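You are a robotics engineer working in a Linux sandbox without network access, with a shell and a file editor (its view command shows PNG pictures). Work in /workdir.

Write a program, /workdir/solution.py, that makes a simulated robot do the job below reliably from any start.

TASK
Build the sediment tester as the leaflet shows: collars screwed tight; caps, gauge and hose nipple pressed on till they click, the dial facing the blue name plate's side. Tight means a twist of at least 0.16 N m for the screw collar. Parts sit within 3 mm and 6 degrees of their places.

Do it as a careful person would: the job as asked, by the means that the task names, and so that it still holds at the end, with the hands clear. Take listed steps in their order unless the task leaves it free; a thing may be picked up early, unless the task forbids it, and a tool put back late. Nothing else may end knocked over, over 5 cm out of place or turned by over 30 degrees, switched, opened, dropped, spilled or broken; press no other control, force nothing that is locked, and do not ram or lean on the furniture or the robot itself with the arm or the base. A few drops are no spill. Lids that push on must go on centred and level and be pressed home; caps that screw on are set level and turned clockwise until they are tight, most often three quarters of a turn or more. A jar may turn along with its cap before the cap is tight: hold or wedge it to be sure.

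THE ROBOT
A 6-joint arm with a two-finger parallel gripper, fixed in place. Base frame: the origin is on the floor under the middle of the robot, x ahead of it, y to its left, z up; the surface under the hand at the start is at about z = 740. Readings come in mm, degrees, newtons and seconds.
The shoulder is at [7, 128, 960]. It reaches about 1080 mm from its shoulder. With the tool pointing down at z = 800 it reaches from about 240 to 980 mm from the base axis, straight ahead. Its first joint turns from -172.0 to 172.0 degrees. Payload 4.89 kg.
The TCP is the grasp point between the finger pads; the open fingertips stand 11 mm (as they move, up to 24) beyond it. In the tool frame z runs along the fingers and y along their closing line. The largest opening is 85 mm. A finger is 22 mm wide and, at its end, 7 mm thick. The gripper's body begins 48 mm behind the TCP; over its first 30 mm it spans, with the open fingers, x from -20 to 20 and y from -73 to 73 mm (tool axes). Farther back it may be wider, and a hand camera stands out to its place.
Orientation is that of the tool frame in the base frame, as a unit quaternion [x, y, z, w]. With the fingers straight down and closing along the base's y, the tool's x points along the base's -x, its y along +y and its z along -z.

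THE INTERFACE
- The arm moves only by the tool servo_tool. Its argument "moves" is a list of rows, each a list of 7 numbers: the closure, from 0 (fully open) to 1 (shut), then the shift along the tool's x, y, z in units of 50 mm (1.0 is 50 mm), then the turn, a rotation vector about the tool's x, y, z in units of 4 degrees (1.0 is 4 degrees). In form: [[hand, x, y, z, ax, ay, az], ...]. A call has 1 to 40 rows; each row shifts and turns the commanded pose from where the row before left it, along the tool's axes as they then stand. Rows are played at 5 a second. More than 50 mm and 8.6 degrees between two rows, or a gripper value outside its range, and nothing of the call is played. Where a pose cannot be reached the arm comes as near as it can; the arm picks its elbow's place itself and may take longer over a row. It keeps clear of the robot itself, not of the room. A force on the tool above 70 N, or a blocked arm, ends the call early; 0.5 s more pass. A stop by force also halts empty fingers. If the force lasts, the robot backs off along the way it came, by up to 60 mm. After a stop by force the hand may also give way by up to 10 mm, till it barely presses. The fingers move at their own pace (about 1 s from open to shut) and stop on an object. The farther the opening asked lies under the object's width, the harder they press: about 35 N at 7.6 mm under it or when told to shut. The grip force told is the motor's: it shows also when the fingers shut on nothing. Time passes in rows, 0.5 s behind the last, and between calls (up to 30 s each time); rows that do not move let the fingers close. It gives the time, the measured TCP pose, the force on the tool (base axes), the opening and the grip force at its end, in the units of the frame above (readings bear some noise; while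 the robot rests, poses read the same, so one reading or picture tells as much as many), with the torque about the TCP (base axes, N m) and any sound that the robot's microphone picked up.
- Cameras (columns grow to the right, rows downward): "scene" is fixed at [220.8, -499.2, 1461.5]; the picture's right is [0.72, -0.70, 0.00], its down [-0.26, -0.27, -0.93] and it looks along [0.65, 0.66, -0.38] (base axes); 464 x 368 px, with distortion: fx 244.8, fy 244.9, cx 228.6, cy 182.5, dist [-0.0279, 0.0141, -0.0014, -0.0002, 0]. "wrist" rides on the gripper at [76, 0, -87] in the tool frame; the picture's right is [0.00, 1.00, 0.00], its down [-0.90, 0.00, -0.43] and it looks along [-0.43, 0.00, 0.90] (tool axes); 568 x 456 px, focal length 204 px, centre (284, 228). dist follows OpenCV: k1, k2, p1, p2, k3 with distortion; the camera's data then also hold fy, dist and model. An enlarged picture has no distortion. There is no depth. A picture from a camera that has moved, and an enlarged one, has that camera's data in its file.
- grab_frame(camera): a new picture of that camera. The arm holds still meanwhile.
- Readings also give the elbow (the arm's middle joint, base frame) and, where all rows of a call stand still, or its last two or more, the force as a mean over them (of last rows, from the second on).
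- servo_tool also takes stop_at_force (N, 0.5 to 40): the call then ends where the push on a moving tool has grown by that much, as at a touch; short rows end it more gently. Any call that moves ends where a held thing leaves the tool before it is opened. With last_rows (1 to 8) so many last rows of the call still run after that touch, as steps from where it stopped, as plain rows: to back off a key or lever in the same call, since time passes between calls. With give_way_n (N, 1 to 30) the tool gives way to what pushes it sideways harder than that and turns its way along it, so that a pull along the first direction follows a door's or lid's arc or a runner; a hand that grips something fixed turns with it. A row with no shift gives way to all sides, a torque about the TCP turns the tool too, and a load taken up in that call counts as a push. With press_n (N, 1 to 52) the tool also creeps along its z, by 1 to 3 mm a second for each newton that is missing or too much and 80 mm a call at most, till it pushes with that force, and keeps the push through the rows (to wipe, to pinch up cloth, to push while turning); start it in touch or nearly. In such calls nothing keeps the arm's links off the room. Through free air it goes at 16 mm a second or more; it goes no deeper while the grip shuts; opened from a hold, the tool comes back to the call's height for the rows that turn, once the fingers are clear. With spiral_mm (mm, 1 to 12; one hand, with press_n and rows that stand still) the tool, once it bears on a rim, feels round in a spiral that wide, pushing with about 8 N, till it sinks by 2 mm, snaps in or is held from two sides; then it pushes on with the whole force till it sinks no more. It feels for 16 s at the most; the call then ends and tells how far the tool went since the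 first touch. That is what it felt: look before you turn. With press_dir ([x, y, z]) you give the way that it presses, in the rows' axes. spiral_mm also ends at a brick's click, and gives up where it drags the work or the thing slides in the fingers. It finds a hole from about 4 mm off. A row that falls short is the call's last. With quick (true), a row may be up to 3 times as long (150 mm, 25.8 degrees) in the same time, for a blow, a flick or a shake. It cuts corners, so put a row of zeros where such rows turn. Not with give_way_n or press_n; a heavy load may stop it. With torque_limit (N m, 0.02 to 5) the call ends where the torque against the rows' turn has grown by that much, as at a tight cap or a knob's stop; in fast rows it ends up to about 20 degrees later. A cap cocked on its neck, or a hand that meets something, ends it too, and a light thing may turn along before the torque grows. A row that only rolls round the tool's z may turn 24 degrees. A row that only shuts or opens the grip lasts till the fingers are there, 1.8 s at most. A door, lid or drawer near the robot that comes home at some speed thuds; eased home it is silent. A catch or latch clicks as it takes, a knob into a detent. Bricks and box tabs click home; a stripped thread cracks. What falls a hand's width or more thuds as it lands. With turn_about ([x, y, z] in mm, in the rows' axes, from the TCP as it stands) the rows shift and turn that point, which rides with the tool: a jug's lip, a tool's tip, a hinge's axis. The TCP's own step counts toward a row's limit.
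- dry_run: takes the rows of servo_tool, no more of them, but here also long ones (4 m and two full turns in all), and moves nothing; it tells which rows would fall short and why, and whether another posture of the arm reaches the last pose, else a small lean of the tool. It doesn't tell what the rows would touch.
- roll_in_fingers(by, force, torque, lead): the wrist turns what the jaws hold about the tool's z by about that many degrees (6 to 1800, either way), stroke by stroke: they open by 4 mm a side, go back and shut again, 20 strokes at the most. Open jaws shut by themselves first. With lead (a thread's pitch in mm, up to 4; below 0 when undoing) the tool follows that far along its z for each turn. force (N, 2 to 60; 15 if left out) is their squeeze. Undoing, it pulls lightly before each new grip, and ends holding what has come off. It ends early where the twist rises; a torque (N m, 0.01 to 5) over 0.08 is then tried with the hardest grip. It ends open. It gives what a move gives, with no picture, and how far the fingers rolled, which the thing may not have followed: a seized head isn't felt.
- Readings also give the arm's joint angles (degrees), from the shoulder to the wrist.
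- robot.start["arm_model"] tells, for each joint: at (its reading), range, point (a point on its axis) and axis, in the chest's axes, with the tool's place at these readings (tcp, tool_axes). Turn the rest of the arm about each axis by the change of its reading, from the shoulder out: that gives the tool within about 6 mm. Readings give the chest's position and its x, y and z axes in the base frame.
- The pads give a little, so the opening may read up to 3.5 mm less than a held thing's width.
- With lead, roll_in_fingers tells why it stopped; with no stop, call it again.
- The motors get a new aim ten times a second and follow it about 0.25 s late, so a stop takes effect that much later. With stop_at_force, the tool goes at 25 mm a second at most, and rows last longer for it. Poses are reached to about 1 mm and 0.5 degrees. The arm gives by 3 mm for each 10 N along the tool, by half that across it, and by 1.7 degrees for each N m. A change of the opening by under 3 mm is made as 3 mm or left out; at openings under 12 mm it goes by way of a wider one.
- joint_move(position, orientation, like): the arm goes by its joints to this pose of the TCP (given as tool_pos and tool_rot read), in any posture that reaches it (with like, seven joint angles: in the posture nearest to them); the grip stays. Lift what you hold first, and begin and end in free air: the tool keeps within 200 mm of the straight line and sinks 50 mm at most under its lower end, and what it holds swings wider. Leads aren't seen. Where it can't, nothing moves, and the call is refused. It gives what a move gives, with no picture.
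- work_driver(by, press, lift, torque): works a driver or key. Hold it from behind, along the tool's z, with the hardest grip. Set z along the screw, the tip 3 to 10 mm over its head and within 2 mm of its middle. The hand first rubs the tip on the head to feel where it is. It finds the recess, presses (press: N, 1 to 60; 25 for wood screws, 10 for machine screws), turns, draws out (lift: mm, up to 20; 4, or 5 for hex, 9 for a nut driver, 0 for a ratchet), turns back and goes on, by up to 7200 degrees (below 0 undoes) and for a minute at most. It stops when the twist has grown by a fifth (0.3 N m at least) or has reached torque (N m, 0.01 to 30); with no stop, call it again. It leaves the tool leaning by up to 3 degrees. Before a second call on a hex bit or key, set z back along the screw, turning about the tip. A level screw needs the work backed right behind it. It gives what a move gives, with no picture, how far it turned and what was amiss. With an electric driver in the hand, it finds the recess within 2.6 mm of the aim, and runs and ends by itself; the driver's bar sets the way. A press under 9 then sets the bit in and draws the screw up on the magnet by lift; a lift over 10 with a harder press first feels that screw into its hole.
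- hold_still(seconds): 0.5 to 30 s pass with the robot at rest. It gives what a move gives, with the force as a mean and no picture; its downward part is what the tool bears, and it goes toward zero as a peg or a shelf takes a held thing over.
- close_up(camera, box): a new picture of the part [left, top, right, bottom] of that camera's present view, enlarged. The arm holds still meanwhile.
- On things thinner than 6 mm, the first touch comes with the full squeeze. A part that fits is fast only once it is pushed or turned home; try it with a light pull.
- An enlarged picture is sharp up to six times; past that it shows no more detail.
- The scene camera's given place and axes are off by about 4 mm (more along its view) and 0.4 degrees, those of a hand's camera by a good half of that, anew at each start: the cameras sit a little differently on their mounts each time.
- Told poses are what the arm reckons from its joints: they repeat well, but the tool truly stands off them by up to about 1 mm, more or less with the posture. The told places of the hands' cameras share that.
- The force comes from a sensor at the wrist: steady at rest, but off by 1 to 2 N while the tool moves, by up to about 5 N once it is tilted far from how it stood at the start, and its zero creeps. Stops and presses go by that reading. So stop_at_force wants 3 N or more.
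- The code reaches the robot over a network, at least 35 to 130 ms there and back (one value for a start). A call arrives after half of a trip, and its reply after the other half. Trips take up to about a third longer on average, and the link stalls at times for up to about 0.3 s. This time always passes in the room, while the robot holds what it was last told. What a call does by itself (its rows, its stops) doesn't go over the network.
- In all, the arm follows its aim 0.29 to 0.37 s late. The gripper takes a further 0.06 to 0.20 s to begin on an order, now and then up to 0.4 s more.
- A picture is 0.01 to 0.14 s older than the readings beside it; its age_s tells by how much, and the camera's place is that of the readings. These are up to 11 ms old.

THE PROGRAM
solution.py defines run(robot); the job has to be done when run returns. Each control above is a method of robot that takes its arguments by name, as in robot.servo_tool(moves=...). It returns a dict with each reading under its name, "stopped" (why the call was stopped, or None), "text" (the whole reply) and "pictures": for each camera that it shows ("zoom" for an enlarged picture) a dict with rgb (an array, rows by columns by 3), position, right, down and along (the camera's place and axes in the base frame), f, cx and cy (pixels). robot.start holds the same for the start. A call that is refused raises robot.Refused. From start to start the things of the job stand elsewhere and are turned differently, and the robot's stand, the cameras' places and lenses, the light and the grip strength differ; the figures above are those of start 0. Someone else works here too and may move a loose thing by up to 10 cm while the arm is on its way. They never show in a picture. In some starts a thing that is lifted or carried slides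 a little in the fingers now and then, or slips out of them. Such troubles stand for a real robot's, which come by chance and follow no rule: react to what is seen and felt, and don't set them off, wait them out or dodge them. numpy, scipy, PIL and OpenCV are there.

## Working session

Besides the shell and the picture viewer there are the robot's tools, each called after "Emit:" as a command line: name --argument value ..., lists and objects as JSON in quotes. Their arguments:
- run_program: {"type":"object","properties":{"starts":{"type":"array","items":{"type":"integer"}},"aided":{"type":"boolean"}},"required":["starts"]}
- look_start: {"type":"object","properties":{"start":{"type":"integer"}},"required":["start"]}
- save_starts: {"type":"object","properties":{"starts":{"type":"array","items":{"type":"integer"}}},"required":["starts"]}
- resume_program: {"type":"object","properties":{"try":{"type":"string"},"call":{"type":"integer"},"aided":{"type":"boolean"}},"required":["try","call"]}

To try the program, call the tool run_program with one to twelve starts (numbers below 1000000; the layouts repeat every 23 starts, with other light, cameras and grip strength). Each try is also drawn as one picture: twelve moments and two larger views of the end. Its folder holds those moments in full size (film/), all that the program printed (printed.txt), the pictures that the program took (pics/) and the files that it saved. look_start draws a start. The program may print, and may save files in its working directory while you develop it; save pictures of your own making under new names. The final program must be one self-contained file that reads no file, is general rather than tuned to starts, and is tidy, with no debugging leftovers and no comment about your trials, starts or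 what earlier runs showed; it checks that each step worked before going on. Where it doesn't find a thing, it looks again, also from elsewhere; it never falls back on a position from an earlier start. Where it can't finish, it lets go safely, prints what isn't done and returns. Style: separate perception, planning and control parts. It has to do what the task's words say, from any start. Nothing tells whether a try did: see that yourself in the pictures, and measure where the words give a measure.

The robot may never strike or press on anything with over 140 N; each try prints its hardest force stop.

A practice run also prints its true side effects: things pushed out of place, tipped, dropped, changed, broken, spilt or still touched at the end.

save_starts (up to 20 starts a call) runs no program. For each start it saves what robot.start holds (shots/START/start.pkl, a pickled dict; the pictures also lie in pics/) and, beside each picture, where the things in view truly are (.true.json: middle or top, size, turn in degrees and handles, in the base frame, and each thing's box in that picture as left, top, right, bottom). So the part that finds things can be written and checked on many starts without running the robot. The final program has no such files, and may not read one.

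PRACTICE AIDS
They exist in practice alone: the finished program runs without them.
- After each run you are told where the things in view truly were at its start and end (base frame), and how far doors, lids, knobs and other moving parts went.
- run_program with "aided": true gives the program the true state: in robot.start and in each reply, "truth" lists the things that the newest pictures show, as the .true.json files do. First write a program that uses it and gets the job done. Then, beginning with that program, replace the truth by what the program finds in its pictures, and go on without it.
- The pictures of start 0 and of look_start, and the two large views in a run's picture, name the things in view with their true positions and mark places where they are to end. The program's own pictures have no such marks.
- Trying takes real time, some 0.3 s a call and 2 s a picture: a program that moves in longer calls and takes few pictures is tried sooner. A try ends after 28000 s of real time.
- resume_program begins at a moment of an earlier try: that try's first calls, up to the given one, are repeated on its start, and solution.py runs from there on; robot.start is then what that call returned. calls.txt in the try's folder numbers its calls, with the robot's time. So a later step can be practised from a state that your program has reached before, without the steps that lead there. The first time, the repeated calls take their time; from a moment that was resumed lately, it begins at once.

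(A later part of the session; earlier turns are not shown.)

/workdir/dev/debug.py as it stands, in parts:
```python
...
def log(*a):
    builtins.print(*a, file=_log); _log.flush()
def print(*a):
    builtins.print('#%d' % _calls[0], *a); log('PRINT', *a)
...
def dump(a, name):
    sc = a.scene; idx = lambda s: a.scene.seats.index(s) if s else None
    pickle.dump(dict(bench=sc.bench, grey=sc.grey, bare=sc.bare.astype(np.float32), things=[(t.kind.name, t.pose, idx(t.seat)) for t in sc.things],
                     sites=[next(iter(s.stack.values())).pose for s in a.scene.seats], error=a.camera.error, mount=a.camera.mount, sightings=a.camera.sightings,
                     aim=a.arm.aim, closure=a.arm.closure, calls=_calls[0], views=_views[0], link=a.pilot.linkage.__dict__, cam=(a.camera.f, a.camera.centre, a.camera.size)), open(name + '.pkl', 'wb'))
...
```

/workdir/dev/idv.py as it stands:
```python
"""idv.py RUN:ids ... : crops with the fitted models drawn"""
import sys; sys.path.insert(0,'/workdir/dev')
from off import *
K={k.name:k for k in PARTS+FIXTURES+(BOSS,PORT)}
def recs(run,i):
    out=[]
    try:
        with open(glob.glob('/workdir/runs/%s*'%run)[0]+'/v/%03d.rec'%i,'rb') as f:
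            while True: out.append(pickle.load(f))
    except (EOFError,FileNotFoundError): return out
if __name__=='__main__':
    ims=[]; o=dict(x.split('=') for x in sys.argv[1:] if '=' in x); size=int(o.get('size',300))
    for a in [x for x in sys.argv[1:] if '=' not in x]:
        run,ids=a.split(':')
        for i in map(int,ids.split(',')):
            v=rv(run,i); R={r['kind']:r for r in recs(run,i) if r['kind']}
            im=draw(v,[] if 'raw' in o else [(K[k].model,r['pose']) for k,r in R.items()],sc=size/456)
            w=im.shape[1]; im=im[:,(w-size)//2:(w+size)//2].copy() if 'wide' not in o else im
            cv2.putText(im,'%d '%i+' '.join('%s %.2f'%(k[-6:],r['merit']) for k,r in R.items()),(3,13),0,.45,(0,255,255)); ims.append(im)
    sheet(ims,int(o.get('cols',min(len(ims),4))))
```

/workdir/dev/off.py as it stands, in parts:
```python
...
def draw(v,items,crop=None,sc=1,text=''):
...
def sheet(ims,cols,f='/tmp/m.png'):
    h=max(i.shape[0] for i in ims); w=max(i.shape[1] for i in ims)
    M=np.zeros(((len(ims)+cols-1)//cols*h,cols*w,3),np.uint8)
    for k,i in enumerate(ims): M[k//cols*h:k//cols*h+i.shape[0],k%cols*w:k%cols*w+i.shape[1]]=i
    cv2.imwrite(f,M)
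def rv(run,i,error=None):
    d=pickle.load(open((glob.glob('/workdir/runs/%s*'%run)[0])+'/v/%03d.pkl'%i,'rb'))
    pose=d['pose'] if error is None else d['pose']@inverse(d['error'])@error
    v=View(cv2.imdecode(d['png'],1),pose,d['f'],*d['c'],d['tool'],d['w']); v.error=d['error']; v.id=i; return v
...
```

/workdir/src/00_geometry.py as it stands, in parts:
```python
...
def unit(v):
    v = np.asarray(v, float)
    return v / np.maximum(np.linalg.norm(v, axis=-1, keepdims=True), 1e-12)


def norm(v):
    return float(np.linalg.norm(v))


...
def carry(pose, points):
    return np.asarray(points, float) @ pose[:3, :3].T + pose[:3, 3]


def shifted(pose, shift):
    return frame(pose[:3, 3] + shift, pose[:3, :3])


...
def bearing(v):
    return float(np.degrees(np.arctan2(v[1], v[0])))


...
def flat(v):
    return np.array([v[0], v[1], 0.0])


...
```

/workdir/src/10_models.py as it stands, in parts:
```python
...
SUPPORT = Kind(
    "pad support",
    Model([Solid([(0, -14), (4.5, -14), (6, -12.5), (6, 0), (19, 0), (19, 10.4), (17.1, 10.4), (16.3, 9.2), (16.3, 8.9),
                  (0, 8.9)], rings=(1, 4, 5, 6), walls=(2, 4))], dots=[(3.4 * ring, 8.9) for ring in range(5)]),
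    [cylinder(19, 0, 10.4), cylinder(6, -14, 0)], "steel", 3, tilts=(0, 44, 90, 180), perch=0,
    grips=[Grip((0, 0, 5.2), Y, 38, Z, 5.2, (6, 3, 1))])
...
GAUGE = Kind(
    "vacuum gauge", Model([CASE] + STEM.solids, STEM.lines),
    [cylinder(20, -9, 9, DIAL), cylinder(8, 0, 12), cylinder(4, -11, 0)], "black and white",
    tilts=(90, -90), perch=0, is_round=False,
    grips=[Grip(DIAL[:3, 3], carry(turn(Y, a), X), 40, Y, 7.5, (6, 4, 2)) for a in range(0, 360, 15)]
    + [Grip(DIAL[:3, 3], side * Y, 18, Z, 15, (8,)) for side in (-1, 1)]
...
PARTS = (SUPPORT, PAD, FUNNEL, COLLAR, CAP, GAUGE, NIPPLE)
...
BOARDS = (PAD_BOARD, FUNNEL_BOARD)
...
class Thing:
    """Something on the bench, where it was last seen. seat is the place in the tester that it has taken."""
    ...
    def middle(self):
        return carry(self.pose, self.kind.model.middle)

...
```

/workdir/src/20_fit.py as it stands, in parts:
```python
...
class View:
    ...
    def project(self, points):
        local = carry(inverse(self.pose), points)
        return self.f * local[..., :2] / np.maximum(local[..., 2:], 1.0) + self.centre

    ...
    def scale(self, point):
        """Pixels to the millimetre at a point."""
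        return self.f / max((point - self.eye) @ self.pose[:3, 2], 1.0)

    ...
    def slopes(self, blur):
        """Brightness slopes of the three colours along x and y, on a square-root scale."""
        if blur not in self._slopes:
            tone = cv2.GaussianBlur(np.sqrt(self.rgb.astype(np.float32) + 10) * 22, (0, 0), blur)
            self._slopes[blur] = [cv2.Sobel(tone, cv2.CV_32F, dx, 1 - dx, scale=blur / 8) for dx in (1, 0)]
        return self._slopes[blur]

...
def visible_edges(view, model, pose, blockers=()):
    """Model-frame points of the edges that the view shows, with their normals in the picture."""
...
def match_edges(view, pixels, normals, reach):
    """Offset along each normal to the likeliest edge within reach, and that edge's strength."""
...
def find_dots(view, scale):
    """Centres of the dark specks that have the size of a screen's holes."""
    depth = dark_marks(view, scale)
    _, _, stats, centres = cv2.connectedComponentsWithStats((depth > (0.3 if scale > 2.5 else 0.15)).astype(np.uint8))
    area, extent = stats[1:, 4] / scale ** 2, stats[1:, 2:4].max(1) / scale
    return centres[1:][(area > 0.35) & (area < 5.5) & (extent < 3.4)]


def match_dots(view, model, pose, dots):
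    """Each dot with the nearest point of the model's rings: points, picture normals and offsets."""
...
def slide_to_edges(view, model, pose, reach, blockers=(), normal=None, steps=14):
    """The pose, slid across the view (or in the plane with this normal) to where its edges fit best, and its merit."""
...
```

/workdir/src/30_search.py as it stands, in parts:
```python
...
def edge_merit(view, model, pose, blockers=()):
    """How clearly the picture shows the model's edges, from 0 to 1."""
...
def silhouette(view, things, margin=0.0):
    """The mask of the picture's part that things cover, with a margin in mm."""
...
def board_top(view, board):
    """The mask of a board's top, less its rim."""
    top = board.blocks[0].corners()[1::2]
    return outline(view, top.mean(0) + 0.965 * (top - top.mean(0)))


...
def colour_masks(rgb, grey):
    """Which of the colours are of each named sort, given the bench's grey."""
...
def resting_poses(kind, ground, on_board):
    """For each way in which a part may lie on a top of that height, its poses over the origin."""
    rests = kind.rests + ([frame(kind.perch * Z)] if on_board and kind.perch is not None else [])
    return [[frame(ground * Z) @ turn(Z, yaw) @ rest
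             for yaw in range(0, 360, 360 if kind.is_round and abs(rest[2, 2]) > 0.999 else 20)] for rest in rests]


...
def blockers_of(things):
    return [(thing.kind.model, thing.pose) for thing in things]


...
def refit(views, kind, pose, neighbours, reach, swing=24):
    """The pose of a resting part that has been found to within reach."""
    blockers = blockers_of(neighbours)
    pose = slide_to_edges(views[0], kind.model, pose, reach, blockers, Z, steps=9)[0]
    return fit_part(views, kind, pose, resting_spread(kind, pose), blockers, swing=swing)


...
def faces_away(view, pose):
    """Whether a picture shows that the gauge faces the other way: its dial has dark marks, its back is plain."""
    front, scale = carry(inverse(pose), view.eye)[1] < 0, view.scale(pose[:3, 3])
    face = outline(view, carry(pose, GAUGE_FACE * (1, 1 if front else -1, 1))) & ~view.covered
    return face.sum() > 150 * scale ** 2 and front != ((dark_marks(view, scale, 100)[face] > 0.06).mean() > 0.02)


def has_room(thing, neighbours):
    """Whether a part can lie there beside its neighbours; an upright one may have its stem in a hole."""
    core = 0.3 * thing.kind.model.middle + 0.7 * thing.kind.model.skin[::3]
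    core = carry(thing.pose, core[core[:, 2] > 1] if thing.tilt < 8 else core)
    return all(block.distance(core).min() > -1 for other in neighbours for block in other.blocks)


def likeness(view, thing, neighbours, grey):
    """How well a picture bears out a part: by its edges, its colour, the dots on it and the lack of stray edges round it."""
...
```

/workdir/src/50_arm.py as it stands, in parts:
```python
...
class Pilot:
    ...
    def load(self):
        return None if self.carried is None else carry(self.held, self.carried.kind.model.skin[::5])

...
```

```bash
cd /workdir && for f in shots/5/pics/*.true.json; do head -c 700 $f; echo; echo; done; ls shots/5; python3 -c "
import pickle; d=pickle.load(open('/workdir/shots/5/start.pkl','rb')); print(d.keys()); print(d['arm_model']['range'])"
```

```text
{"time_s": 0.0, "things": [{"name": "tester manifold", "centre": [698.0, 360.0, 780.0], "size": [360.0, 90.0, 80.0], "yaw": -130.0, "tilt": 0, "foot_top_z": [740.0, 820.0], "box": [175, 143, 268, 188]}, {"name": "pad support", "centre": [359.0, 762.0, 752.0], "size": [38.0, 38.0, 24.0], "yaw": 103.0, "tilt": 0, "foot_top_z": [740.0, 764.0], "box": [84, 267, 103, 284]}, {"name": "cotton pad", "centre": [339.0, 598.0, 771.0], "size": [32.0, 32.0, 2.0], "yaw": -45.0, "tilt": 0, "foot_top_z": [770.0, 772.0], "box": [154, 258, 168, 271]}, {"name": "filter funnel", "centre": [884.0, 264.0, 797.0], "size": [44.0, 44.0, 75.0], "yaw": -44.0, "tilt": 0, "foot_top_z": [760.0, 835.0], "box": [225, 119, 

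{"time_s": 0.0, "things": [{"name": "tester manifold", "centre": [698.0, 360.0, 780.0], "size": [360.0, 90.0, 80.0], "yaw": -130.0, "tilt": 0, "foot_top_z": [740.0, 820.0], "box": [300, 186, 443, 314]}, {"name": "pad support", "centre": [359.0, 762.0, 752.0], "size": [38.0, 38.0, 24.0], "yaw": 103.0, "tilt": 0, "foot_top_z": [740.0, 764.0]}, {"name": "cotton pad", "centre": [339.0, 598.0, 771.0], "size": [32.0, 32.0, 2.0], "yaw": -45.0, "tilt": 0, "foot_top_z": [770.0, 772.0]}, {"name": "filter funnel", "centre": [884.0, 264.0, 797.0], "size": [44.0, 44.0, 75.0], "yaw": -44.0, "tilt": 0, "foot_top_z": [760.0, 835.0], "box": [316, 317, 339, 358]}, {"name": "pad support", "centre": [489.0, 652

pics
start.pkl
dict_keys(['stopped', 'text', 't', 'tool_pos', 'tool_rot', 'wrist_force', 'wrist_torque', 'grip_width', 'finger_force', 'joint angles', 'elbow', 'chest position', 'chest axes', 'pictures', 'arm_model'])
[[-170.0, 170.0], [-95.0, 112.0], [0.0, 0.0], [2.0, 164.0], [-66.0, 273.0], [-170.0, 170.0], [-175.0, 175.0]]
```

```bash
mkdir -p /workdir/bench && cd /workdir && cat > dev/bench_make.py <<'E'
"""collects survey-phase identify calls, with all candidate poses and the true part near each ray"""
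import sys,time,re; sys.path.insert(0,'/workdir/dev')
from idv import *
from multiprocessing import Pool
cv2.setNumThreads(1)
def truth(s):
    T={}
    for f in glob.glob(f'/workdir/shots/{s%23}/pics/*.true.json'):
        for t in json.load(open(f))['things']: T[(t['name'],tuple(t['centre']))]=t
    return [t for t in T.values() if t['name'] in K and K[t['name']] in PARTS]
def work(a):
    run,i=a; s=int(run.split('start')[1]); v=rv(run,i)
    r=[r for r in recs(run,i) if r['f']=='identify'][0]
    if r['kinds'][0] in ('dust cap','screw collar','filter funnel'): return None
    near=[Thing(K[n],p) for n,p in r['near']]; eye,way=r['ray']; c=[]
    for kind,(ground,on_board) in itertools.product([K[k] for k in r['kinds']],r['grounds']):
        for poses in resting_poses(kind,ground,on_board):
            g=[]
            for pose in poses:
                m=carry(pose,kind.model.middle); pose=shifted(pose,eye+way*(m[2]-eye[2])/way[2]-m)
                g.append(slide_to_edges(v,kind.model,pose,27,normal=Z))
            for pose,_ in sorted(g,key=lambda x:-x[1])[:1 if kind is GAUGE else 3]:
                c.append((kind.name,refit([v],kind,pose,near,3.5,swing=180)))
    return dict(run=run,i=i,r=r,c=c,truth=truth(s))
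if __name__=='__main__':
    jobs=[]
    for d in sorted(glob.glob('/workdir/runs/041_*')+glob.glob('/workdir/runs/022_*')):
        run=d.split('/')[-1]; n=0
        for l in open(d+'/log.txt'):
            if l.startswith('SEAT'): break
            m=re.match(r'IDENT v(\d+)',l)
            if m and any(r.get('f')=='identify' and 'grey' in r for r in recs(run,int(m[1]))): jobs.append((run,int(m[1]))); n+=1
        print(run,n,end='; ')
    with Pool(2) as p: out=[o for o in p.map(work,jobs,8) if o]
    pickle.dump(out,open('/workdir/bench/ident.pkl','wb')); print(len(out))
E
export OMP_NUM_THREADS=1 OPENBLAS_NUM_THREADS=1; time timeout 570 python3 dev/bench_make.py
```

```text
022_start0 0; 022_start1 0; 022_start10 0; 022_start11 0; 022_start13 0; 022_start2 0; 022_start4 0; 022_start5 0; 022_start6 0; 022_start7 0; 022_start8 0; 022_start9 0; 041_start1 30; 041_start2 32; 041_start3 32; 041_start4 31; 041_start5 104; 041_start6 33; 041_start7 30; 041_start8 103; 323
real	6m6.782s
user	11m44.119s
sys	0m16.913s
```

```bash
cd /workdir && cat > dev/bench_feat.py <<'E'
import sys,time; sys.path.insert(0,'/workdir/dev')
from idv import *
from multiprocessing import Pool
cv2.setNumThreads(1)
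def feats(v,t,near,grey):
    inside=silhouette(v,[t])
    if not inside.any(): return None
    pts,nrm=visible_edges(v,t.kind.model,t.pose,blockers_of(near))
    if len(pts)<5: return None
    px=v.project(carry(t.pose,pts)); gap,st=match_edges(v,px,nrm,2.0)
    sup=st/(st+2)*np.exp(-(gap/1.5)**2)
    f=dict(edge=sup.sum()/max(len(sup),15),n=len(sup),room=has_room(t,near))
    a=np.arctan2(nrm[:,1],nrm[:,0])%np.pi
    w=np.cos(a[:,None]-np.arange(6)*np.pi/6)**8
    f['dirs']=((w*sup[:,None]).sum(0)/(w.sum(0)+.5)).min()
    d=px-v.project(t.middle); b=np.arctan2(d[:,1],d[:,0])
    w=np.maximum(np.cos(b[:,None]-np.arange(8)*np.pi/4),0)**6
    sec=((w*sup[:,None]).sum(0)/(w.sum(0)+1e-3))[w.sum(0)>2]
    f['sec']=np.sort(sec)[:3].mean() if len(sec) else 0
    m=colour_masks(v.smooth[inside],grey); f['neutral']=m['steel'].mean(); f['white']=m['white'].mean()
    f['g']=np.median(v.smooth[inside][:,1])/grey[1]
    f['away']=t.kind is GAUGE and faces_away(v,t.pose)
    around=silhouette(v,[t],10)&~silhouette(v,[t],3)&~v.covered
    for o in near:
        e=silhouette(v,[o],3)
        if o.kind in BOARDS: e&=~board_top(v,o)
        around&=~e
    slope=np.sqrt(sum(g**2 for g in v.slopes(1.8)).mean(2))
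    f['stray']=(slope[around]>5).sum()/max(around.sum(),100)
    mask=np.zeros(inside.shape,np.uint8); sc=v.scale(t.middle)
    for u in px: cv2.circle(mask,(int(u[0]),int(u[1])),int(2.5*sc),1,-1)
    core=inside&(mask==0); f['inner']=(slope[core]>4).sum()/max(core.sum(),50)
    dots=find_dots(v,sc); dots=dots[inside[dots[:,1].astype(int),dots[:,0].astype(int)]]
    f['dots']=len(dots); f['rings']=(np.abs(match_dots(v,t.kind.model,t.pose,dots)[2])<0.4*sc).sum()
    f['old']=likeness(v,t,near,grey)
    return f
def work(o):
    v=rv(o['run'],o['i']); r=o['r']; near=[Thing(K[n],p) for n,p in r['near']]; out=[]
    for n,p in o['c']:
        t=Thing(K[n],p); f=feats(v,t,near,r['grey'])
        if f is None: continue
        best=None
        for T in o['truth']:
            if T['name']!=n: continue
            c=np.array(T['centre']); u=unit(c-v.eye); d=t.middle-c; lat=norm(d-u*(d@u))
            tol=13 if n=='vacuum gauge' or (n=='pad support' and T['tilt']>20) else 6
            if lat<tol: best=(abs(d[2])<5 and min(abs(t.tilt-T['tilt']),abs(180-t.tilt-T['tilt']) if n=='cotton pad' else 99)<12)
        f.update(kind=n,tilt=t.tilt,label={None:0,False:1,True:2}[None if best is None else bool(best)],run=o['run'],i=o['i'],pose=p,
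                 dup=any(norm(x.middle-t.middle)<15 for x in near if x.kind in PARTS)); out.append(f)
    return out
if __name__=='__main__':
    B=pickle.load(open('/workdir/bench/ident.pkl','rb'))
    with Pool(2) as p: out=p.map(work,B,8)
    pickle.dump(out,open('/workdir/bench/feat.pkl','wb'))
E
export OMP_NUM_THREADS=1 OPENBLAS_NUM_THREADS=1; time timeout 570 python3 dev/bench_feat.py; cat > /tmp/a.py <<'E'
import pickle,numpy as np
F=pickle.load(open('/workdir/bench/feat.pkl','rb'))
def show(f): print('%s %3d %-13s L%d t%3.0f old %.2f edge %.2f dirs %.2f sec %.2f stray %.2f inner %.2f dots %d/%d g %.2f room %d dup %d'%(f['run'][4:],f['i'],f['kind'],f['label'],f['tilt'],f['old'],f['edge'],f['dirs'],f['sec'],f['stray'],f['inner'],f['rings'],f['dots'],f['g'],f['room'],f['dup']))
P=[max([f for f in fs if f['label']==2],key=lambda f:f['edge']) for fs in F if any(f['label']==2 for f in fs)]
print(len(P)); 
for f in sorted(P,key=lambda f:f['old'])[:22]: show(f)
N=[max([f for f in fs if f['label']==0],key=lambda f:f['old']) for fs in F if any(f['label']==0 for f in fs) and not any(f['label']==2 for f in fs)]
print(len(N))
for f in sorted(N,key=lambda f:-f['old'])[:22]: show(f)
E
python3 /tmp/a.py
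```

```text
105
start1  36 pad support   L2 t 44 old 0.00 edge 0.27 dirs 0.18 sec 0.15 stray 0.00 inner 0.53 dots 9/53 g 0.75 room 0 dup 1
start1  37 pad support   L2 t 43 old 0.00 edge 0.18 dirs 0.15 sec 0.13 stray 0.00 inner 0.75 dots 1/4 g 0.95 room 0 dup 1
start2  34 pad support   L2 t 44 old 0.00 edge 0.26 dirs 0.19 sec 0.18 stray 0.00 inner 0.67 dots 0/0 g 0.69 room 0 dup 1
start2  43 pad support   L2 t 45 old 0.00 edge 0.29 dirs 0.16 sec 0.17 stray 0.01 inner 0.66 dots 0/1 g 0.77 room 0 dup 1
start6  29 pad support   L2 t 45 old 0.00 edge 0.35 dirs 0.23 sec 0.27 stray 0.00 inner 0.80 dots 16/57 g 0.92 room 0 dup 1
start6  40 pad support   L2 t 45 old 0.00 edge 0.29 dirs 0.23 sec 0.10 stray 0.01 inner 0.54 dots 7/32 g 0.70 room 0 dup 1
start8 131 pad support   L2 t  0 old 0.00 edge 0.54 dirs 0.45 sec 0.42 stray 0.04 inner 0.89 dots 61/61 g 0.84 room 0 dup 1
start5  99 pad support   L2 t 44 old 0.24 edge 0.24 dirs 0.14 sec 0.15 stray 0.01 inner 0.63 dots 1/1 g 0.69 room 1 dup 0
start5 115 pad support   L2 t 44 old 0.24 edge 0.25 dirs 0.12 sec 0.13 stray 0.01 inner 0.65 dots 0/2 g 0.67 room 1 dup 0
start5 143 pad support   L2 t 44 old 0.25 edge 0.31 dirs 0.22 sec 0.21 stray 0.10 inner 0.64 dots 0/1 g 0.75 room 1 dup 0
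start5  33 pad support   L2 t 45 old 0.31 edge 0.36 dirs 0.20 sec 0.21 stray 0.08 inner 0.61 dots 0/2 g 0.75 room 1 dup 0
start5  68 pad support   L2 t 45 old 0.47 edge 0.53 dirs 0.46 sec 0.49 stray 0.10 inner 0.61 dots 0/0 g 0.94 room 1 dup 0
start2  30 pad support   L2 t 44 old 0.48 edge 0.53 dirs 0.41 sec 0.46 stray 0.08 inner 0.55 dots 0/0 g 0.93 room 1 dup 0
start2  14 pad support   L2 t 44 old 0.51 edge 0.55 dirs 0.50 sec 0.50 stray 0.07 inner 0.53 dots 0/3 g 0.97 room 1 dup 0
start2  20 pad support   L2 t 44 old 0.52 edge 0.36 dirs 0.25 sec 0.29 stray 0.02 inner 0.65 dots 34/34 g 0.88 room 1 dup 0
start4  37 pad support   L2 t 45 old 0.52 edge 0.58 dirs 0.53 sec 0.53 stray 0.10 inner 0.61 dots 0/1 g 0.88 room 1 dup 0
start4   8 pad support   L2 t 44 old 0.53 edge 0.58 dirs 0.54 sec 0.53 stray 0.09 inner 0.62 dots 0/0 g 0.89 room 1 dup 0
start1  32 pad support   L2 t 45 old 0.54 edge 0.56 dirs 0.48 sec 0.51 stray 0.03 inner 0.62 dots 1/1 g 0.90 room 1 dup 0
start5 103 pad support   L2 t 45 old 0.54 edge 0.50 dirs 0.47 sec 0.43 stray 0.08 inner 0.66 dots 19/19 g 0.80 room 1 dup 0
start1   8 pad support   L2 t 45 old 0.57 edge 0.58 dirs 0.55 sec 0.54 stray 0.04 inner 0.53 dots 1/1 g 0.99 room 1 dup 0
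start3   8 pad support   L2 t  0 old 0.61 edge 0.69 dirs 0.62 sec 0.56 stray 0.13 inner 0.69 dots 0/0 g 1.47 room 1 dup 0
start8  29 pad support   L2 t  0 old 0.64 edge 0.59 dirs 0.56 sec 0.50 stray 0.20 inner 0.77 dots 33/34 g 1.46 room 1 dup 0
218
start4  31 vacuum gauge  L0 t 93 old 0.65 edge 0.65 dirs 0.54 sec 0.55 stray 0.00 inner 0.03 dots 0/1 g 0.35 room 1 dup 0
start2  54 vacuum gauge  L0 t 90 old 0.64 edge 0.64 dirs 0.60 sec 0.55 stray 0.01 inner 0.06 dots 0/2 g 0.41 room 1 dup 0
start1  23 vacuum gauge  L0 t 87 old 0.62 edge 0.66 dirs 0.59 sec 0.59 stray 0.07 inner 0.04 dots 0/2 g 0.39 room 1 dup 0
start6  49 vacuum gauge  L0 t 90 old 0.61 edge 0.61 dirs 0.50 sec 0.49 stray 0.00 inner 0.37 dots 0/7 g 1.74 room 1 dup 0
start7  47 vacuum gauge  L0 t 89 old 0.61 edge 0.61 dirs 0.48 sec 0.41 stray 0.00 inner 0.04 dots 0/3 g 0.42 room 1 dup 0
start3  22 vacuum gauge  L0 t 88 old 0.61 edge 0.63 dirs 0.57 sec 0.55 stray 0.04 inner 0.07 dots 0/4 g 0.34 room 1 dup 0
start5  86 pad support   L0 t 42 old 0.60 edge 0.70 dirs 0.00 sec 0.23 stray 0.16 inner 0.12 dots 0/0 g 0.86 room 1 dup 0
start7  27 hose nipple   L0 t 89 old 0.58 edge 0.58 dirs 0.53 sec 0.47 stray 0.00 inner 0.20 dots 0/0 g 1.35 room 1 dup 0
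start1  46 hose nipple   L0 t 90 old 0.58 edge 0.58 dirs 0.46 sec 0.41 stray 0.01 inner 0.43 dots 0/1 g 1.56 room 1 dup 0
start4  25 vacuum gauge  L0 t 91 old 0.56 edge 0.60 dirs 0.49 sec 0.54 stray 0.06 inner 0.03 dots 0/1 g 0.37 room 1 dup 0
start5  48 vacuum gauge  L0 t 92 old 0.55 edge 0.61 dirs 0.56 sec 0.52 stray 0.09 inner 0.04 dots 0/1 g 0.38 room 1 dup 0
start6  51 hose nipple   L0 t 90 old 0.55 edge 0.63 dirs 0.50 sec 0.47 stray 0.13 inner 0.30 dots 0/4 g 1.46 room 1 dup 0
start1  47 hose nipple   L0 t 90 old 0.55 edge 0.61 dirs 0.52 sec 0.50 stray 0.09 inner 0.30 dots 0/1 g 1.45 room 1 dup 0
start2  53 hose nipple   L0 t 89 old 0.55 edge 0.56 dirs 0.38 sec 0.49 stray 0.02 inner 0.42 dots 0/3 g 1.59 room 1 dup 0
start8  44 pad support   L0 t 90 old 0.54 edge 0.70 dirs 0.02 sec 0.09 stray 0.06 inner 0.25 dots 0/0 g 0.43 room 1 dup 0
start8  45 pad support   L0 t 90 old 0.53 edge 0.69 dirs 0.00 sec 0.05 stray 0.05 inner 0.28 dots 0/0 g 0.45 room 1 dup 0
start6  50 hose nipple   L0 t 90 old 0.52 edge 0.56 dirs 0.44 sec 0.37 stray 0.06 inner 0.30 dots 0/4 g 1.51 room 1 dup 0
start3  24 pad support   L0 t 93 old 0.51 edge 0.64 dirs 0.00 sec 0.05 stray 0.02 inner 0.04 dots 0/0 g 0.48 room 1 dup 0
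start5 104 pad support   L0 t 94 old 0.50 edge 0.72 dirs 0.16 sec 0.24 stray 0.17 inner 0.05 dots 0/0 g 1.18 room 1 dup 0
start5 136 pad support   L0 t 93 old 0.50 edge 0.64 dirs 0.04 sec 0.10 stray 0.04 inner 0.31 dots 0/0 g 0.36 room 1 dup 0
start5 135 pad support   L0 t 93 old 0.50 edge 0.64 dirs 0.05 sec 0.14 stray 0.04 inner 0.17 dots 0/0 g 0.42 room 1 dup 0
start8  43 vacuum gauge  L0 t 87 old 0.49 edge 0.65 dirs 0.60 sec 0.56 stray 0.26 inner 0.02 dots 0/0 g 0.40 room 1 dup 0
real	1m7.698s
user	2m11.121s
sys	0m1.514s
```

```bash
cd /workdir && cat > /tmp/a.py <<'E'
import pickle,numpy as np,sys
sys.path.insert(0,'/workdir/dev')
from idv import *
F=pickle.load(open('/workdir/bench/feat.pkl','rb')); B=pickle.load(open('/workdir/bench/ident.pkl','rb'))
for fs,b in zip(F,B):
    for f in fs:
        if f['kind'] in('vacuum gauge','hose nipple'):
            t=Thing(K[f['kind']],f['pose']); T=[T for T in b['truth'] if T['name']==f['kind']]
            f['label']=2*int(bool(T) and norm(t.middle-T[0]['centre'])<20 and abs(t.middle[2]-749)<4)
def score(f):
    if not f['room'] or f['dup'] or f['away'] or f['neutral']<.4 or (f['kind'] in('cotton pad','hose nipple') and f['white']<.4): return 0
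    s=.4*f['edge']+.3*f['dirs']+.3*f['sec']-.5*f['stray']
    if f['kind']=='pad support': return s+.005*f['rings']-.004*max(f['dots']-f['rings']-12,0)
    return s-.004*max(f['dots']-30,0)
def show(f): print('%s %3d %-12s L%d t%3.0f S %.2f e %.2f d %.2f s %.2f stray %.2f inner %.2f dots %d/%d g %.2f'%(f['run'][9:],f['i'],f['kind'],f['label'],f['tilt'],score(f),f['edge'],f['dirs'],f['sec'],f['stray'],f['inner'],f['rings'],f['dots'],f['g']))
P=[max([f for f in fs if f['label']==2],key=score) for fs in F if any(f['label']==2 and not f['dup'] for f in fs)]
print(len(P)); 
for f in sorted(P,key=score)[:16]: show(f)
N=[max([f for f in fs if f['label']<2],key=score) for fs in F if any(f['label']<2 for f in fs) and score(max(fs,key=score))>0 and max(fs,key=score)['label']<2]
print(len(N))
for f in sorted(N,key=lambda f:-score(f))[:16]: show(f)
E
python3 /tmp/a.py
```

```text
90
5  99 pad support  L2 t 44 S 0.19 e 0.24 d 0.14 s 0.15 stray 0.01 inner 0.63 dots 1/1 g 0.69
5 115 pad support  L2 t 44 S 0.20 e 0.24 d 0.17 s 0.17 stray 0.00 inner 0.66 dots 0/2 g 0.69
5 143 pad support  L2 t 44 S 0.20 e 0.31 d 0.22 s 0.21 stray 0.10 inner 0.64 dots 0/1 g 0.75
5  33 pad support  L2 t 44 S 0.24 e 0.34 d 0.25 s 0.26 stray 0.09 inner 0.61 dots 0/1 g 0.74
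2  30 pad support  L2 t 44 S 0.43 e 0.53 d 0.41 s 0.46 stray 0.08 inner 0.55 dots 0/0 g 0.93
5  68 pad support  L2 t 45 S 0.45 e 0.53 d 0.46 s 0.49 stray 0.10 inner 0.61 dots 0/0 g 0.94
2  20 pad support  L2 t 44 S 0.46 e 0.36 d 0.25 s 0.29 stray 0.02 inner 0.65 dots 34/34 g 0.88
2  14 pad support  L2 t 44 S 0.48 e 0.55 d 0.50 s 0.50 stray 0.07 inner 0.53 dots 0/3 g 0.97
4  37 pad support  L2 t 45 S 0.50 e 0.58 d 0.53 s 0.53 stray 0.10 inner 0.61 dots 0/1 g 0.88
4   8 pad support  L2 t 44 S 0.51 e 0.58 d 0.54 s 0.53 stray 0.09 inner 0.62 dots 0/0 g 0.89
1  32 pad support  L2 t 45 S 0.51 e 0.56 d 0.48 s 0.51 stray 0.03 inner 0.62 dots 1/1 g 0.90
5 103 pad support  L2 t 45 S 0.52 e 0.50 d 0.47 s 0.43 stray 0.08 inner 0.66 dots 19/19 g 0.80
1   8 pad support  L2 t 45 S 0.54 e 0.58 d 0.55 s 0.54 stray 0.04 inner 0.53 dots 1/1 g 0.99
3   8 pad support  L2 t  0 S 0.57 e 0.69 d 0.62 s 0.56 stray 0.13 inner 0.69 dots 0/0 g 1.47
4  41 pad support  L2 t 45 S 0.60 e 0.43 d 0.32 s 0.32 stray 0.00 inner 0.57 dots 48/48 g 0.68
2  19 cotton pad   L2 t  0 S 0.61 e 0.71 d 0.60 s 0.48 stray 0.00 inner 0.00 dots 0/0 g 1.74
200
2  54 vacuum gauge L0 t 90 S 0.60 e 0.64 d 0.60 s 0.55 stray 0.01 inner 0.06 dots 0/2 g 0.41
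4  31 vacuum gauge L0 t 93 S 0.59 e 0.65 d 0.54 s 0.55 stray 0.00 inner 0.03 dots 0/1 g 0.35
1  23 vacuum gauge L0 t 87 S 0.58 e 0.66 d 0.59 s 0.59 stray 0.07 inner 0.04 dots 0/2 g 0.39
3  22 vacuum gauge L0 t 88 S 0.57 e 0.63 d 0.57 s 0.55 stray 0.04 inner 0.07 dots 0/4 g 0.34
6  49 vacuum gauge L0 t 90 S 0.54 e 0.61 d 0.50 s 0.49 stray 0.00 inner 0.37 dots 0/7 g 1.74
7  27 hose nipple  L0 t 89 S 0.53 e 0.58 d 0.53 s 0.47 stray 0.00 inner 0.20 dots 0/0 g 1.35
5  48 vacuum gauge L0 t 92 S 0.52 e 0.61 d 0.56 s 0.52 stray 0.09 inner 0.04 dots 0/1 g 0.38
4  25 vacuum gauge L0 t 91 S 0.51 e 0.60 d 0.49 s 0.54 stray 0.06 inner 0.03 dots 0/1 g 0.37
7  47 vacuum gauge L0 t 89 S 0.51 e 0.61 d 0.48 s 0.41 stray 0.00 inner 0.04 dots 0/3 g 0.42
1  47 hose nipple  L0 t 90 S 0.50 e 0.61 d 0.52 s 0.50 stray 0.09 inner 0.30 dots 0/1 g 1.45
1  46 hose nipple  L0 t 90 S 0.49 e 0.58 d 0.46 s 0.41 stray 0.01 inner 0.43 dots 0/1 g 1.56
6  51 hose nipple  L0 t 90 S 0.48 e 0.63 d 0.50 s 0.47 stray 0.13 inner 0.30 dots 0/4 g 1.46
8  43 vacuum gauge L0 t 87 S 0.48 e 0.65 d 0.60 s 0.56 stray 0.26 inner 0.02 dots 0/0 g 0.40
2  53 hose nipple  L0 t 89 S 0.47 e 0.56 d 0.38 s 0.49 stray 0.02 inner 0.42 dots 0/3 g 1.59
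4  30 hose nipple  L0 t 92 S 0.44 e 0.54 d 0.38 s 0.48 stray 0.08 inner 0.27 dots 0/1 g 1.34
6  50 hose nipple  L0 t 90 S 0.43 e 0.56 d 0.44 s 0.37 stray 0.06 inner 0.30 dots 0/4 g 1.51
```

```bash
cd /workdir && python3 - <<'E'
import json,glob,collections
for s in (1,2,5):
    for f in glob.glob(f'/workdir/shots/{s}/pics/*.true.json'):
        print(s,f[-20:],collections.Counter(t['name'] for t in json.load(open(f))['things']))
E
sed -i "s/f\['label'\]=2\*int(.*/f['label']=2*int(f['edge']>.5 and f['dirs']>.3 and f['run'][9:]+f['kind'] and abs(t.middle[2]-749)<4 and ((f['g']>1.2 and f['kind']=='hose nipple') or (f['kind']=='vacuum gauge' and (f['g']<.5 or f['run'][-1]=='6'))))/" /tmp/a.py; python3 /tmp/a.py
```

```text
1 /000_wrist.true.json Counter({'pad support': 3, 'cotton pad': 3, 'filter funnel': 3, 'screw collar': 3, 'dust cap': 3, 'tester manifold': 1})
1 /000_scene.true.json Counter({'pad support': 3, 'cotton pad': 3, 'filter funnel': 3, 'screw collar': 3, 'dust cap': 3, 'tester manifold': 1})
2 /000_wrist.true.json Counter({'pad support': 3, 'cotton pad': 3, 'filter funnel': 3, 'screw collar': 3, 'dust cap': 3, 'tester manifold': 1})
2 /000_scene.true.json Counter({'pad support': 3, 'cotton pad': 3, 'filter funnel': 3, 'screw collar': 3, 'dust cap': 3, 'tester manifold': 1})
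5 /000_wrist.true.json Counter({'pad support': 3, 'cotton pad': 3, 'filter funnel': 3, 'screw collar': 3, 'dust cap': 3, 'tester manifold': 1})
5 /000_scene.true.json Counter({'pad support': 3, 'cotton pad': 3, 'filter funnel': 3, 'screw collar': 3, 'dust cap': 3, 'tester manifold': 1})
115
5  99 pad support  L2 t 44 S 0.19 e 0.24 d 0.14 s 0.15 stray 0.01 inner 0.63 dots 1/1 g 0.69
5 115 pad support  L2 t 44 S 0.20 e 0.24 d 0.17 s 0.17 stray 0.00 inner 0.66 dots 0/2 g 0.69
5 143 pad support  L2 t 44 S 0.20 e 0.31 d 0.22 s 0.21 stray 0.10 inner 0.64 dots 0/1 g 0.75
5  33 pad support  L2 t 44 S 0.24 e 0.34 d 0.25 s 0.26 stray 0.09 inner 0.61 dots 0/1 g 0.74
8 125 hose nipple  L2 t 90 S 0.35 e 0.54 d 0.48 s 0.47 stray 0.31 inner 0.57 dots 0/1 g 1.32
2  55 hose nipple  L2 t 90 S 0.36 e 0.51 d 0.35 s 0.35 stray 0.10 inner 0.38 dots 0/0 g 1.43
3  48 hose nipple  L2 t 91 S 0.37 e 0.51 d 0.35 s 0.36 stray 0.10 inner 0.37 dots 0/1 g 1.39
3  49 hose nipple  L2 t 91 S 0.38 e 0.58 d 0.46 s 0.42 stray 0.24 inner 0.38 dots 0/0 g 1.37
8  77 vacuum gauge L2 t 90 S 0.38 e 0.56 d 0.51 s 0.47 stray 0.28 inner 0.03 dots 0/1 g 0.47
5  46 hose nipple  L2 t 90 S 0.39 e 0.51 d 0.37 s 0.43 stray 0.12 inner 0.50 dots 0/0 g 1.21
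4  24 hose nipple  L2 t 91 S 0.39 e 0.50 d 0.40 s 0.36 stray 0.07 inner 0.42 dots 0/0 g 1.39
7  22 hose nipple  L2 t 89 S 0.40 e 0.53 d 0.40 s 0.35 stray 0.08 inner 0.42 dots 0/1 g 1.27
8 138 vacuum gauge L2 t 88 S 0.40 e 0.67 d 0.59 s 0.55 stray 0.43 inner 0.05 dots 0/0 g 0.46
2  30 pad support  L2 t 44 S 0.43 e 0.53 d 0.41 s 0.46 stray 0.08 inner 0.55 dots 0/0 g 0.93
6  50 hose nipple  L2 t 90 S 0.43 e 0.56 d 0.44 s 0.37 stray 0.06 inner 0.30 dots 0/4 g 1.51
4  30 hose nipple  L2 t 92 S 0.44 e 0.54 d 0.38 s 0.48 stray 0.08 inner 0.27 dots 0/1 g 1.34
176
5  50 vacuum gauge L0 t 91 S 0.38 e 0.57 d 0.46 s 0.44 stray 0.24 inner 0.04 dots 0/0 g 0.66
2  55 hose nipple  L0 t 89 S 0.37 e 0.48 d 0.38 s 0.39 stray 0.10 inner 0.39 dots 0/0 g 1.43
5  23 hose nipple  L0 t 88 S 0.35 e 0.54 d 0.43 s 0.44 stray 0.26 inner 0.65 dots 0/2 g 1.11
8  73 vacuum gauge L0 t 90 S 0.35 e 0.56 d 0.50 s 0.50 stray 0.36 inner 0.05 dots 0/2 g 0.54
8 127 hose nipple  L0 t 89 S 0.33 e 0.49 d 0.39 s 0.40 stray 0.20 inner 0.46 dots 0/1 g 1.28
5 104 pad support  L0 t 94 S 0.32 e 0.72 d 0.16 s 0.24 stray 0.17 inner 0.05 dots 0/0 g 1.18
8  47 vacuum gauge L0 t 87 S 0.31 e 0.57 d 0.47 s 0.48 stray 0.40 inner 0.05 dots 0/2 g 0.62
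5 136 pad support  L0 t 93 S 0.29 e 0.64 d 0.05 s 0.15 stray 0.05 inner 0.23 dots 0/0 g 0.35
5  49 hose nipple  L0 t 91 S 0.29 e 0.52 d 0.36 s 0.47 stray 0.33 inner 0.59 dots 0/3 g 1.14
5 135 pad support  L0 t 93 S 0.29 e 0.64 d 0.05 s 0.14 stray 0.04 inner 0.17 dots 0/0 g 0.42
5  27 hose nipple  L0 t 91 S 0.28 e 0.52 d 0.34 s 0.46 stray 0.33 inner 0.61 dots 0/0 g 1.18
8  81 vacuum gauge L0 t 90 S 0.28 e 0.57 d 0.45 s 0.49 stray 0.45 inner 0.09 dots 0/1 g 0.68
8  44 pad support  L0 t 90 S 0.28 e 0.70 d 0.02 s 0.09 stray 0.06 inner 0.25 dots 0/0 g 0.43
8 139 vacuum gauge L0 t 91 S 0.27 e 0.57 d 0.47 s 0.49 stray 0.49 inner 0.08 dots 0/0 g 0.77
8  35 pad support  L0 t 90 S 0.27 e 0.58 d 0.18 s 0.03 stray 0.05 inner 0.03 dots 0/0 g 0.74
5  86 pad support  L0 t 42 S 0.27 e 0.70 d 0.00 s 0.23 stray 0.16 inner 0.12 dots 0/0 g 0.86
```

```bash
cd /workdir && python3 dev/idv.py 041_start5:33,99,115,143,27,50 041_start8:47,81,139,77,125,127 size=320 cols=4
```

```text
(no output)
```

View /tmp/m.png

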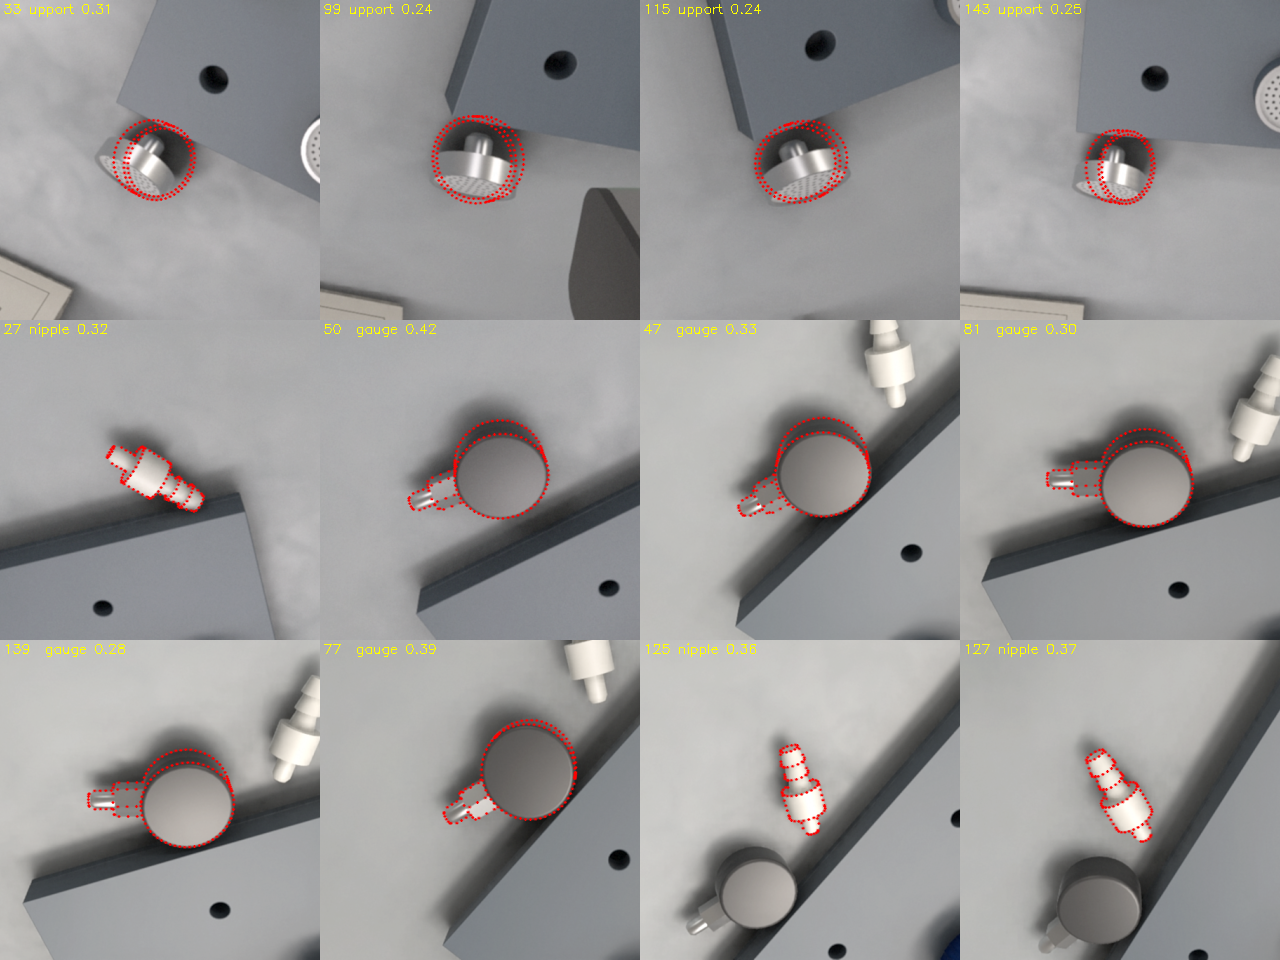

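```bash
cd /workdir && cat > /tmp/b.py <<'E'
import sys; sys.path.insert(0,'/workdir/dev')
from idv import *
run='041_start5'
true=[r for r in recs(run,56) if r['f']=='identify'][0]['pose']
ims=[]
for i in (33,99,115,143):
    v=rv(run,i); r=[r for r in recs(run,i) if r['f']=='identify'][0]; near=[Thing(K[n],p) for n,p in r['near']]
    p=refit([v],SUPPORT,true,near,3.5); print(i,'true merit %.2f'%edge_merit(v,SUPPORT.model,p,blockers_of(near)),'likeness %.2f'%likeness(v,Thing(SUPPORT,p),near,r['grey']),has_room(Thing(SUPPORT,p),near),r['grounds'])
    eye,way=r['ray']; m=Thing(SUPPORT,p).middle; print('  ray miss',norm(flat(eye+way*(m[2]-eye[2])/way[2]-m)))
    g=[]
    for pose in resting_poses(SUPPORT,r['grounds'][-1][0],False)[1]:
        m=carry(pose,SUPPORT.model.middle); pose=shifted(pose,eye+way*(m[2]-eye[2])/way[2]-m)
        q,s=slide_to_edges(v,SUPPORT.model,pose,27,normal=Z); g.append('%.0f:%.2f(%.0f)'%(bearing(q[:3,2]),s,norm(q[:3,3]-p[:3,3])))
    print('  ',*g)
    c=v.project(Thing(SUPPORT,p).middle).astype(int)
    for it in ([],[(SUPPORT.model,p)]): ims.append(draw(v,it,sc=1.6)[int(c[1]*1.6)-150:int(c[1]*1.6)+150,int(c[0]*1.6)-150:int(c[0]*1.6)+150])
sheet(ims,4)
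E
python3 /tmp/b.py
```

```text
33 true merit 0.52 likeness 0.44 True [(np.float64(740.1327966093029), False)]
  ray miss 8.864374265331303
   -90:0.54(13) -70:0.52(9) -50:0.47(11) -30:0.44(11) -10:0.39(12) 10:0.34(14) 30:0.50(1) 50:0.38(1) 70:0.39(16) 90:0.37(9) 110:0.41(7) 130:0.49(6) 150:0.54(5) 170:0.56(5) -170:0.53(5) -150:0.51(5) -130:0.51(7) -110:0.53(9)
99 true merit 0.48 likeness 0.43 True [(np.float64(740.1327966093029), False)]
  ray miss 2.053186896787539
   -90:0.43(4) -70:0.44(3) -50:0.42(5) -30:0.42(6) -10:0.41(8) 10:0.34(4) 30:0.43(2) 50:0.38(2) 70:0.33(25) 90:0.26(18) 110:0.34(17) 130:0.34(6) 150:0.35(5) 170:0.37(4) -170:0.41(8) -150:0.44(6) -130:0.44(5) -110:0.44(2)
115 true merit 0.47 likeness 0.40 True [(np.float64(740.1327966093029), False)]
  ray miss 2.1976091700020994
   -90:0.47(1) -70:0.48(3) -50:0.46(5) -30:0.44(5) -10:0.41(9) 10:0.36(3) 30:0.45(3) 50:0.42(2) 70:0.35(25) 90:0.29(17) 110:0.31(16) 130:0.37(6) 150:0.40(4) 170:0.43(8) -170:0.45(8) -150:0.45(7) -130:0.47(5) -110:0.47(4)
143 true merit 0.54 likeness 0.45 True [(np.float64(760.4507988336886), True), (np.float64(740.1327966093029), False)]
  ray miss 7.691124280651937
   -90:0.53(5) -70:0.51(3) -50:0.48(6) -30:0.44(9) -10:0.44(11) 10:0.35(12) 30:0.51(1) 50:0.41(1) 70:0.34(8) 90:0.34(8) 110:0.40(12) 130:0.46(8) 150:0.48(5) 170:0.53(4) -170:0.51(2) -150:0.51(2) -130:0.48(2) -110:0.50(6)
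```

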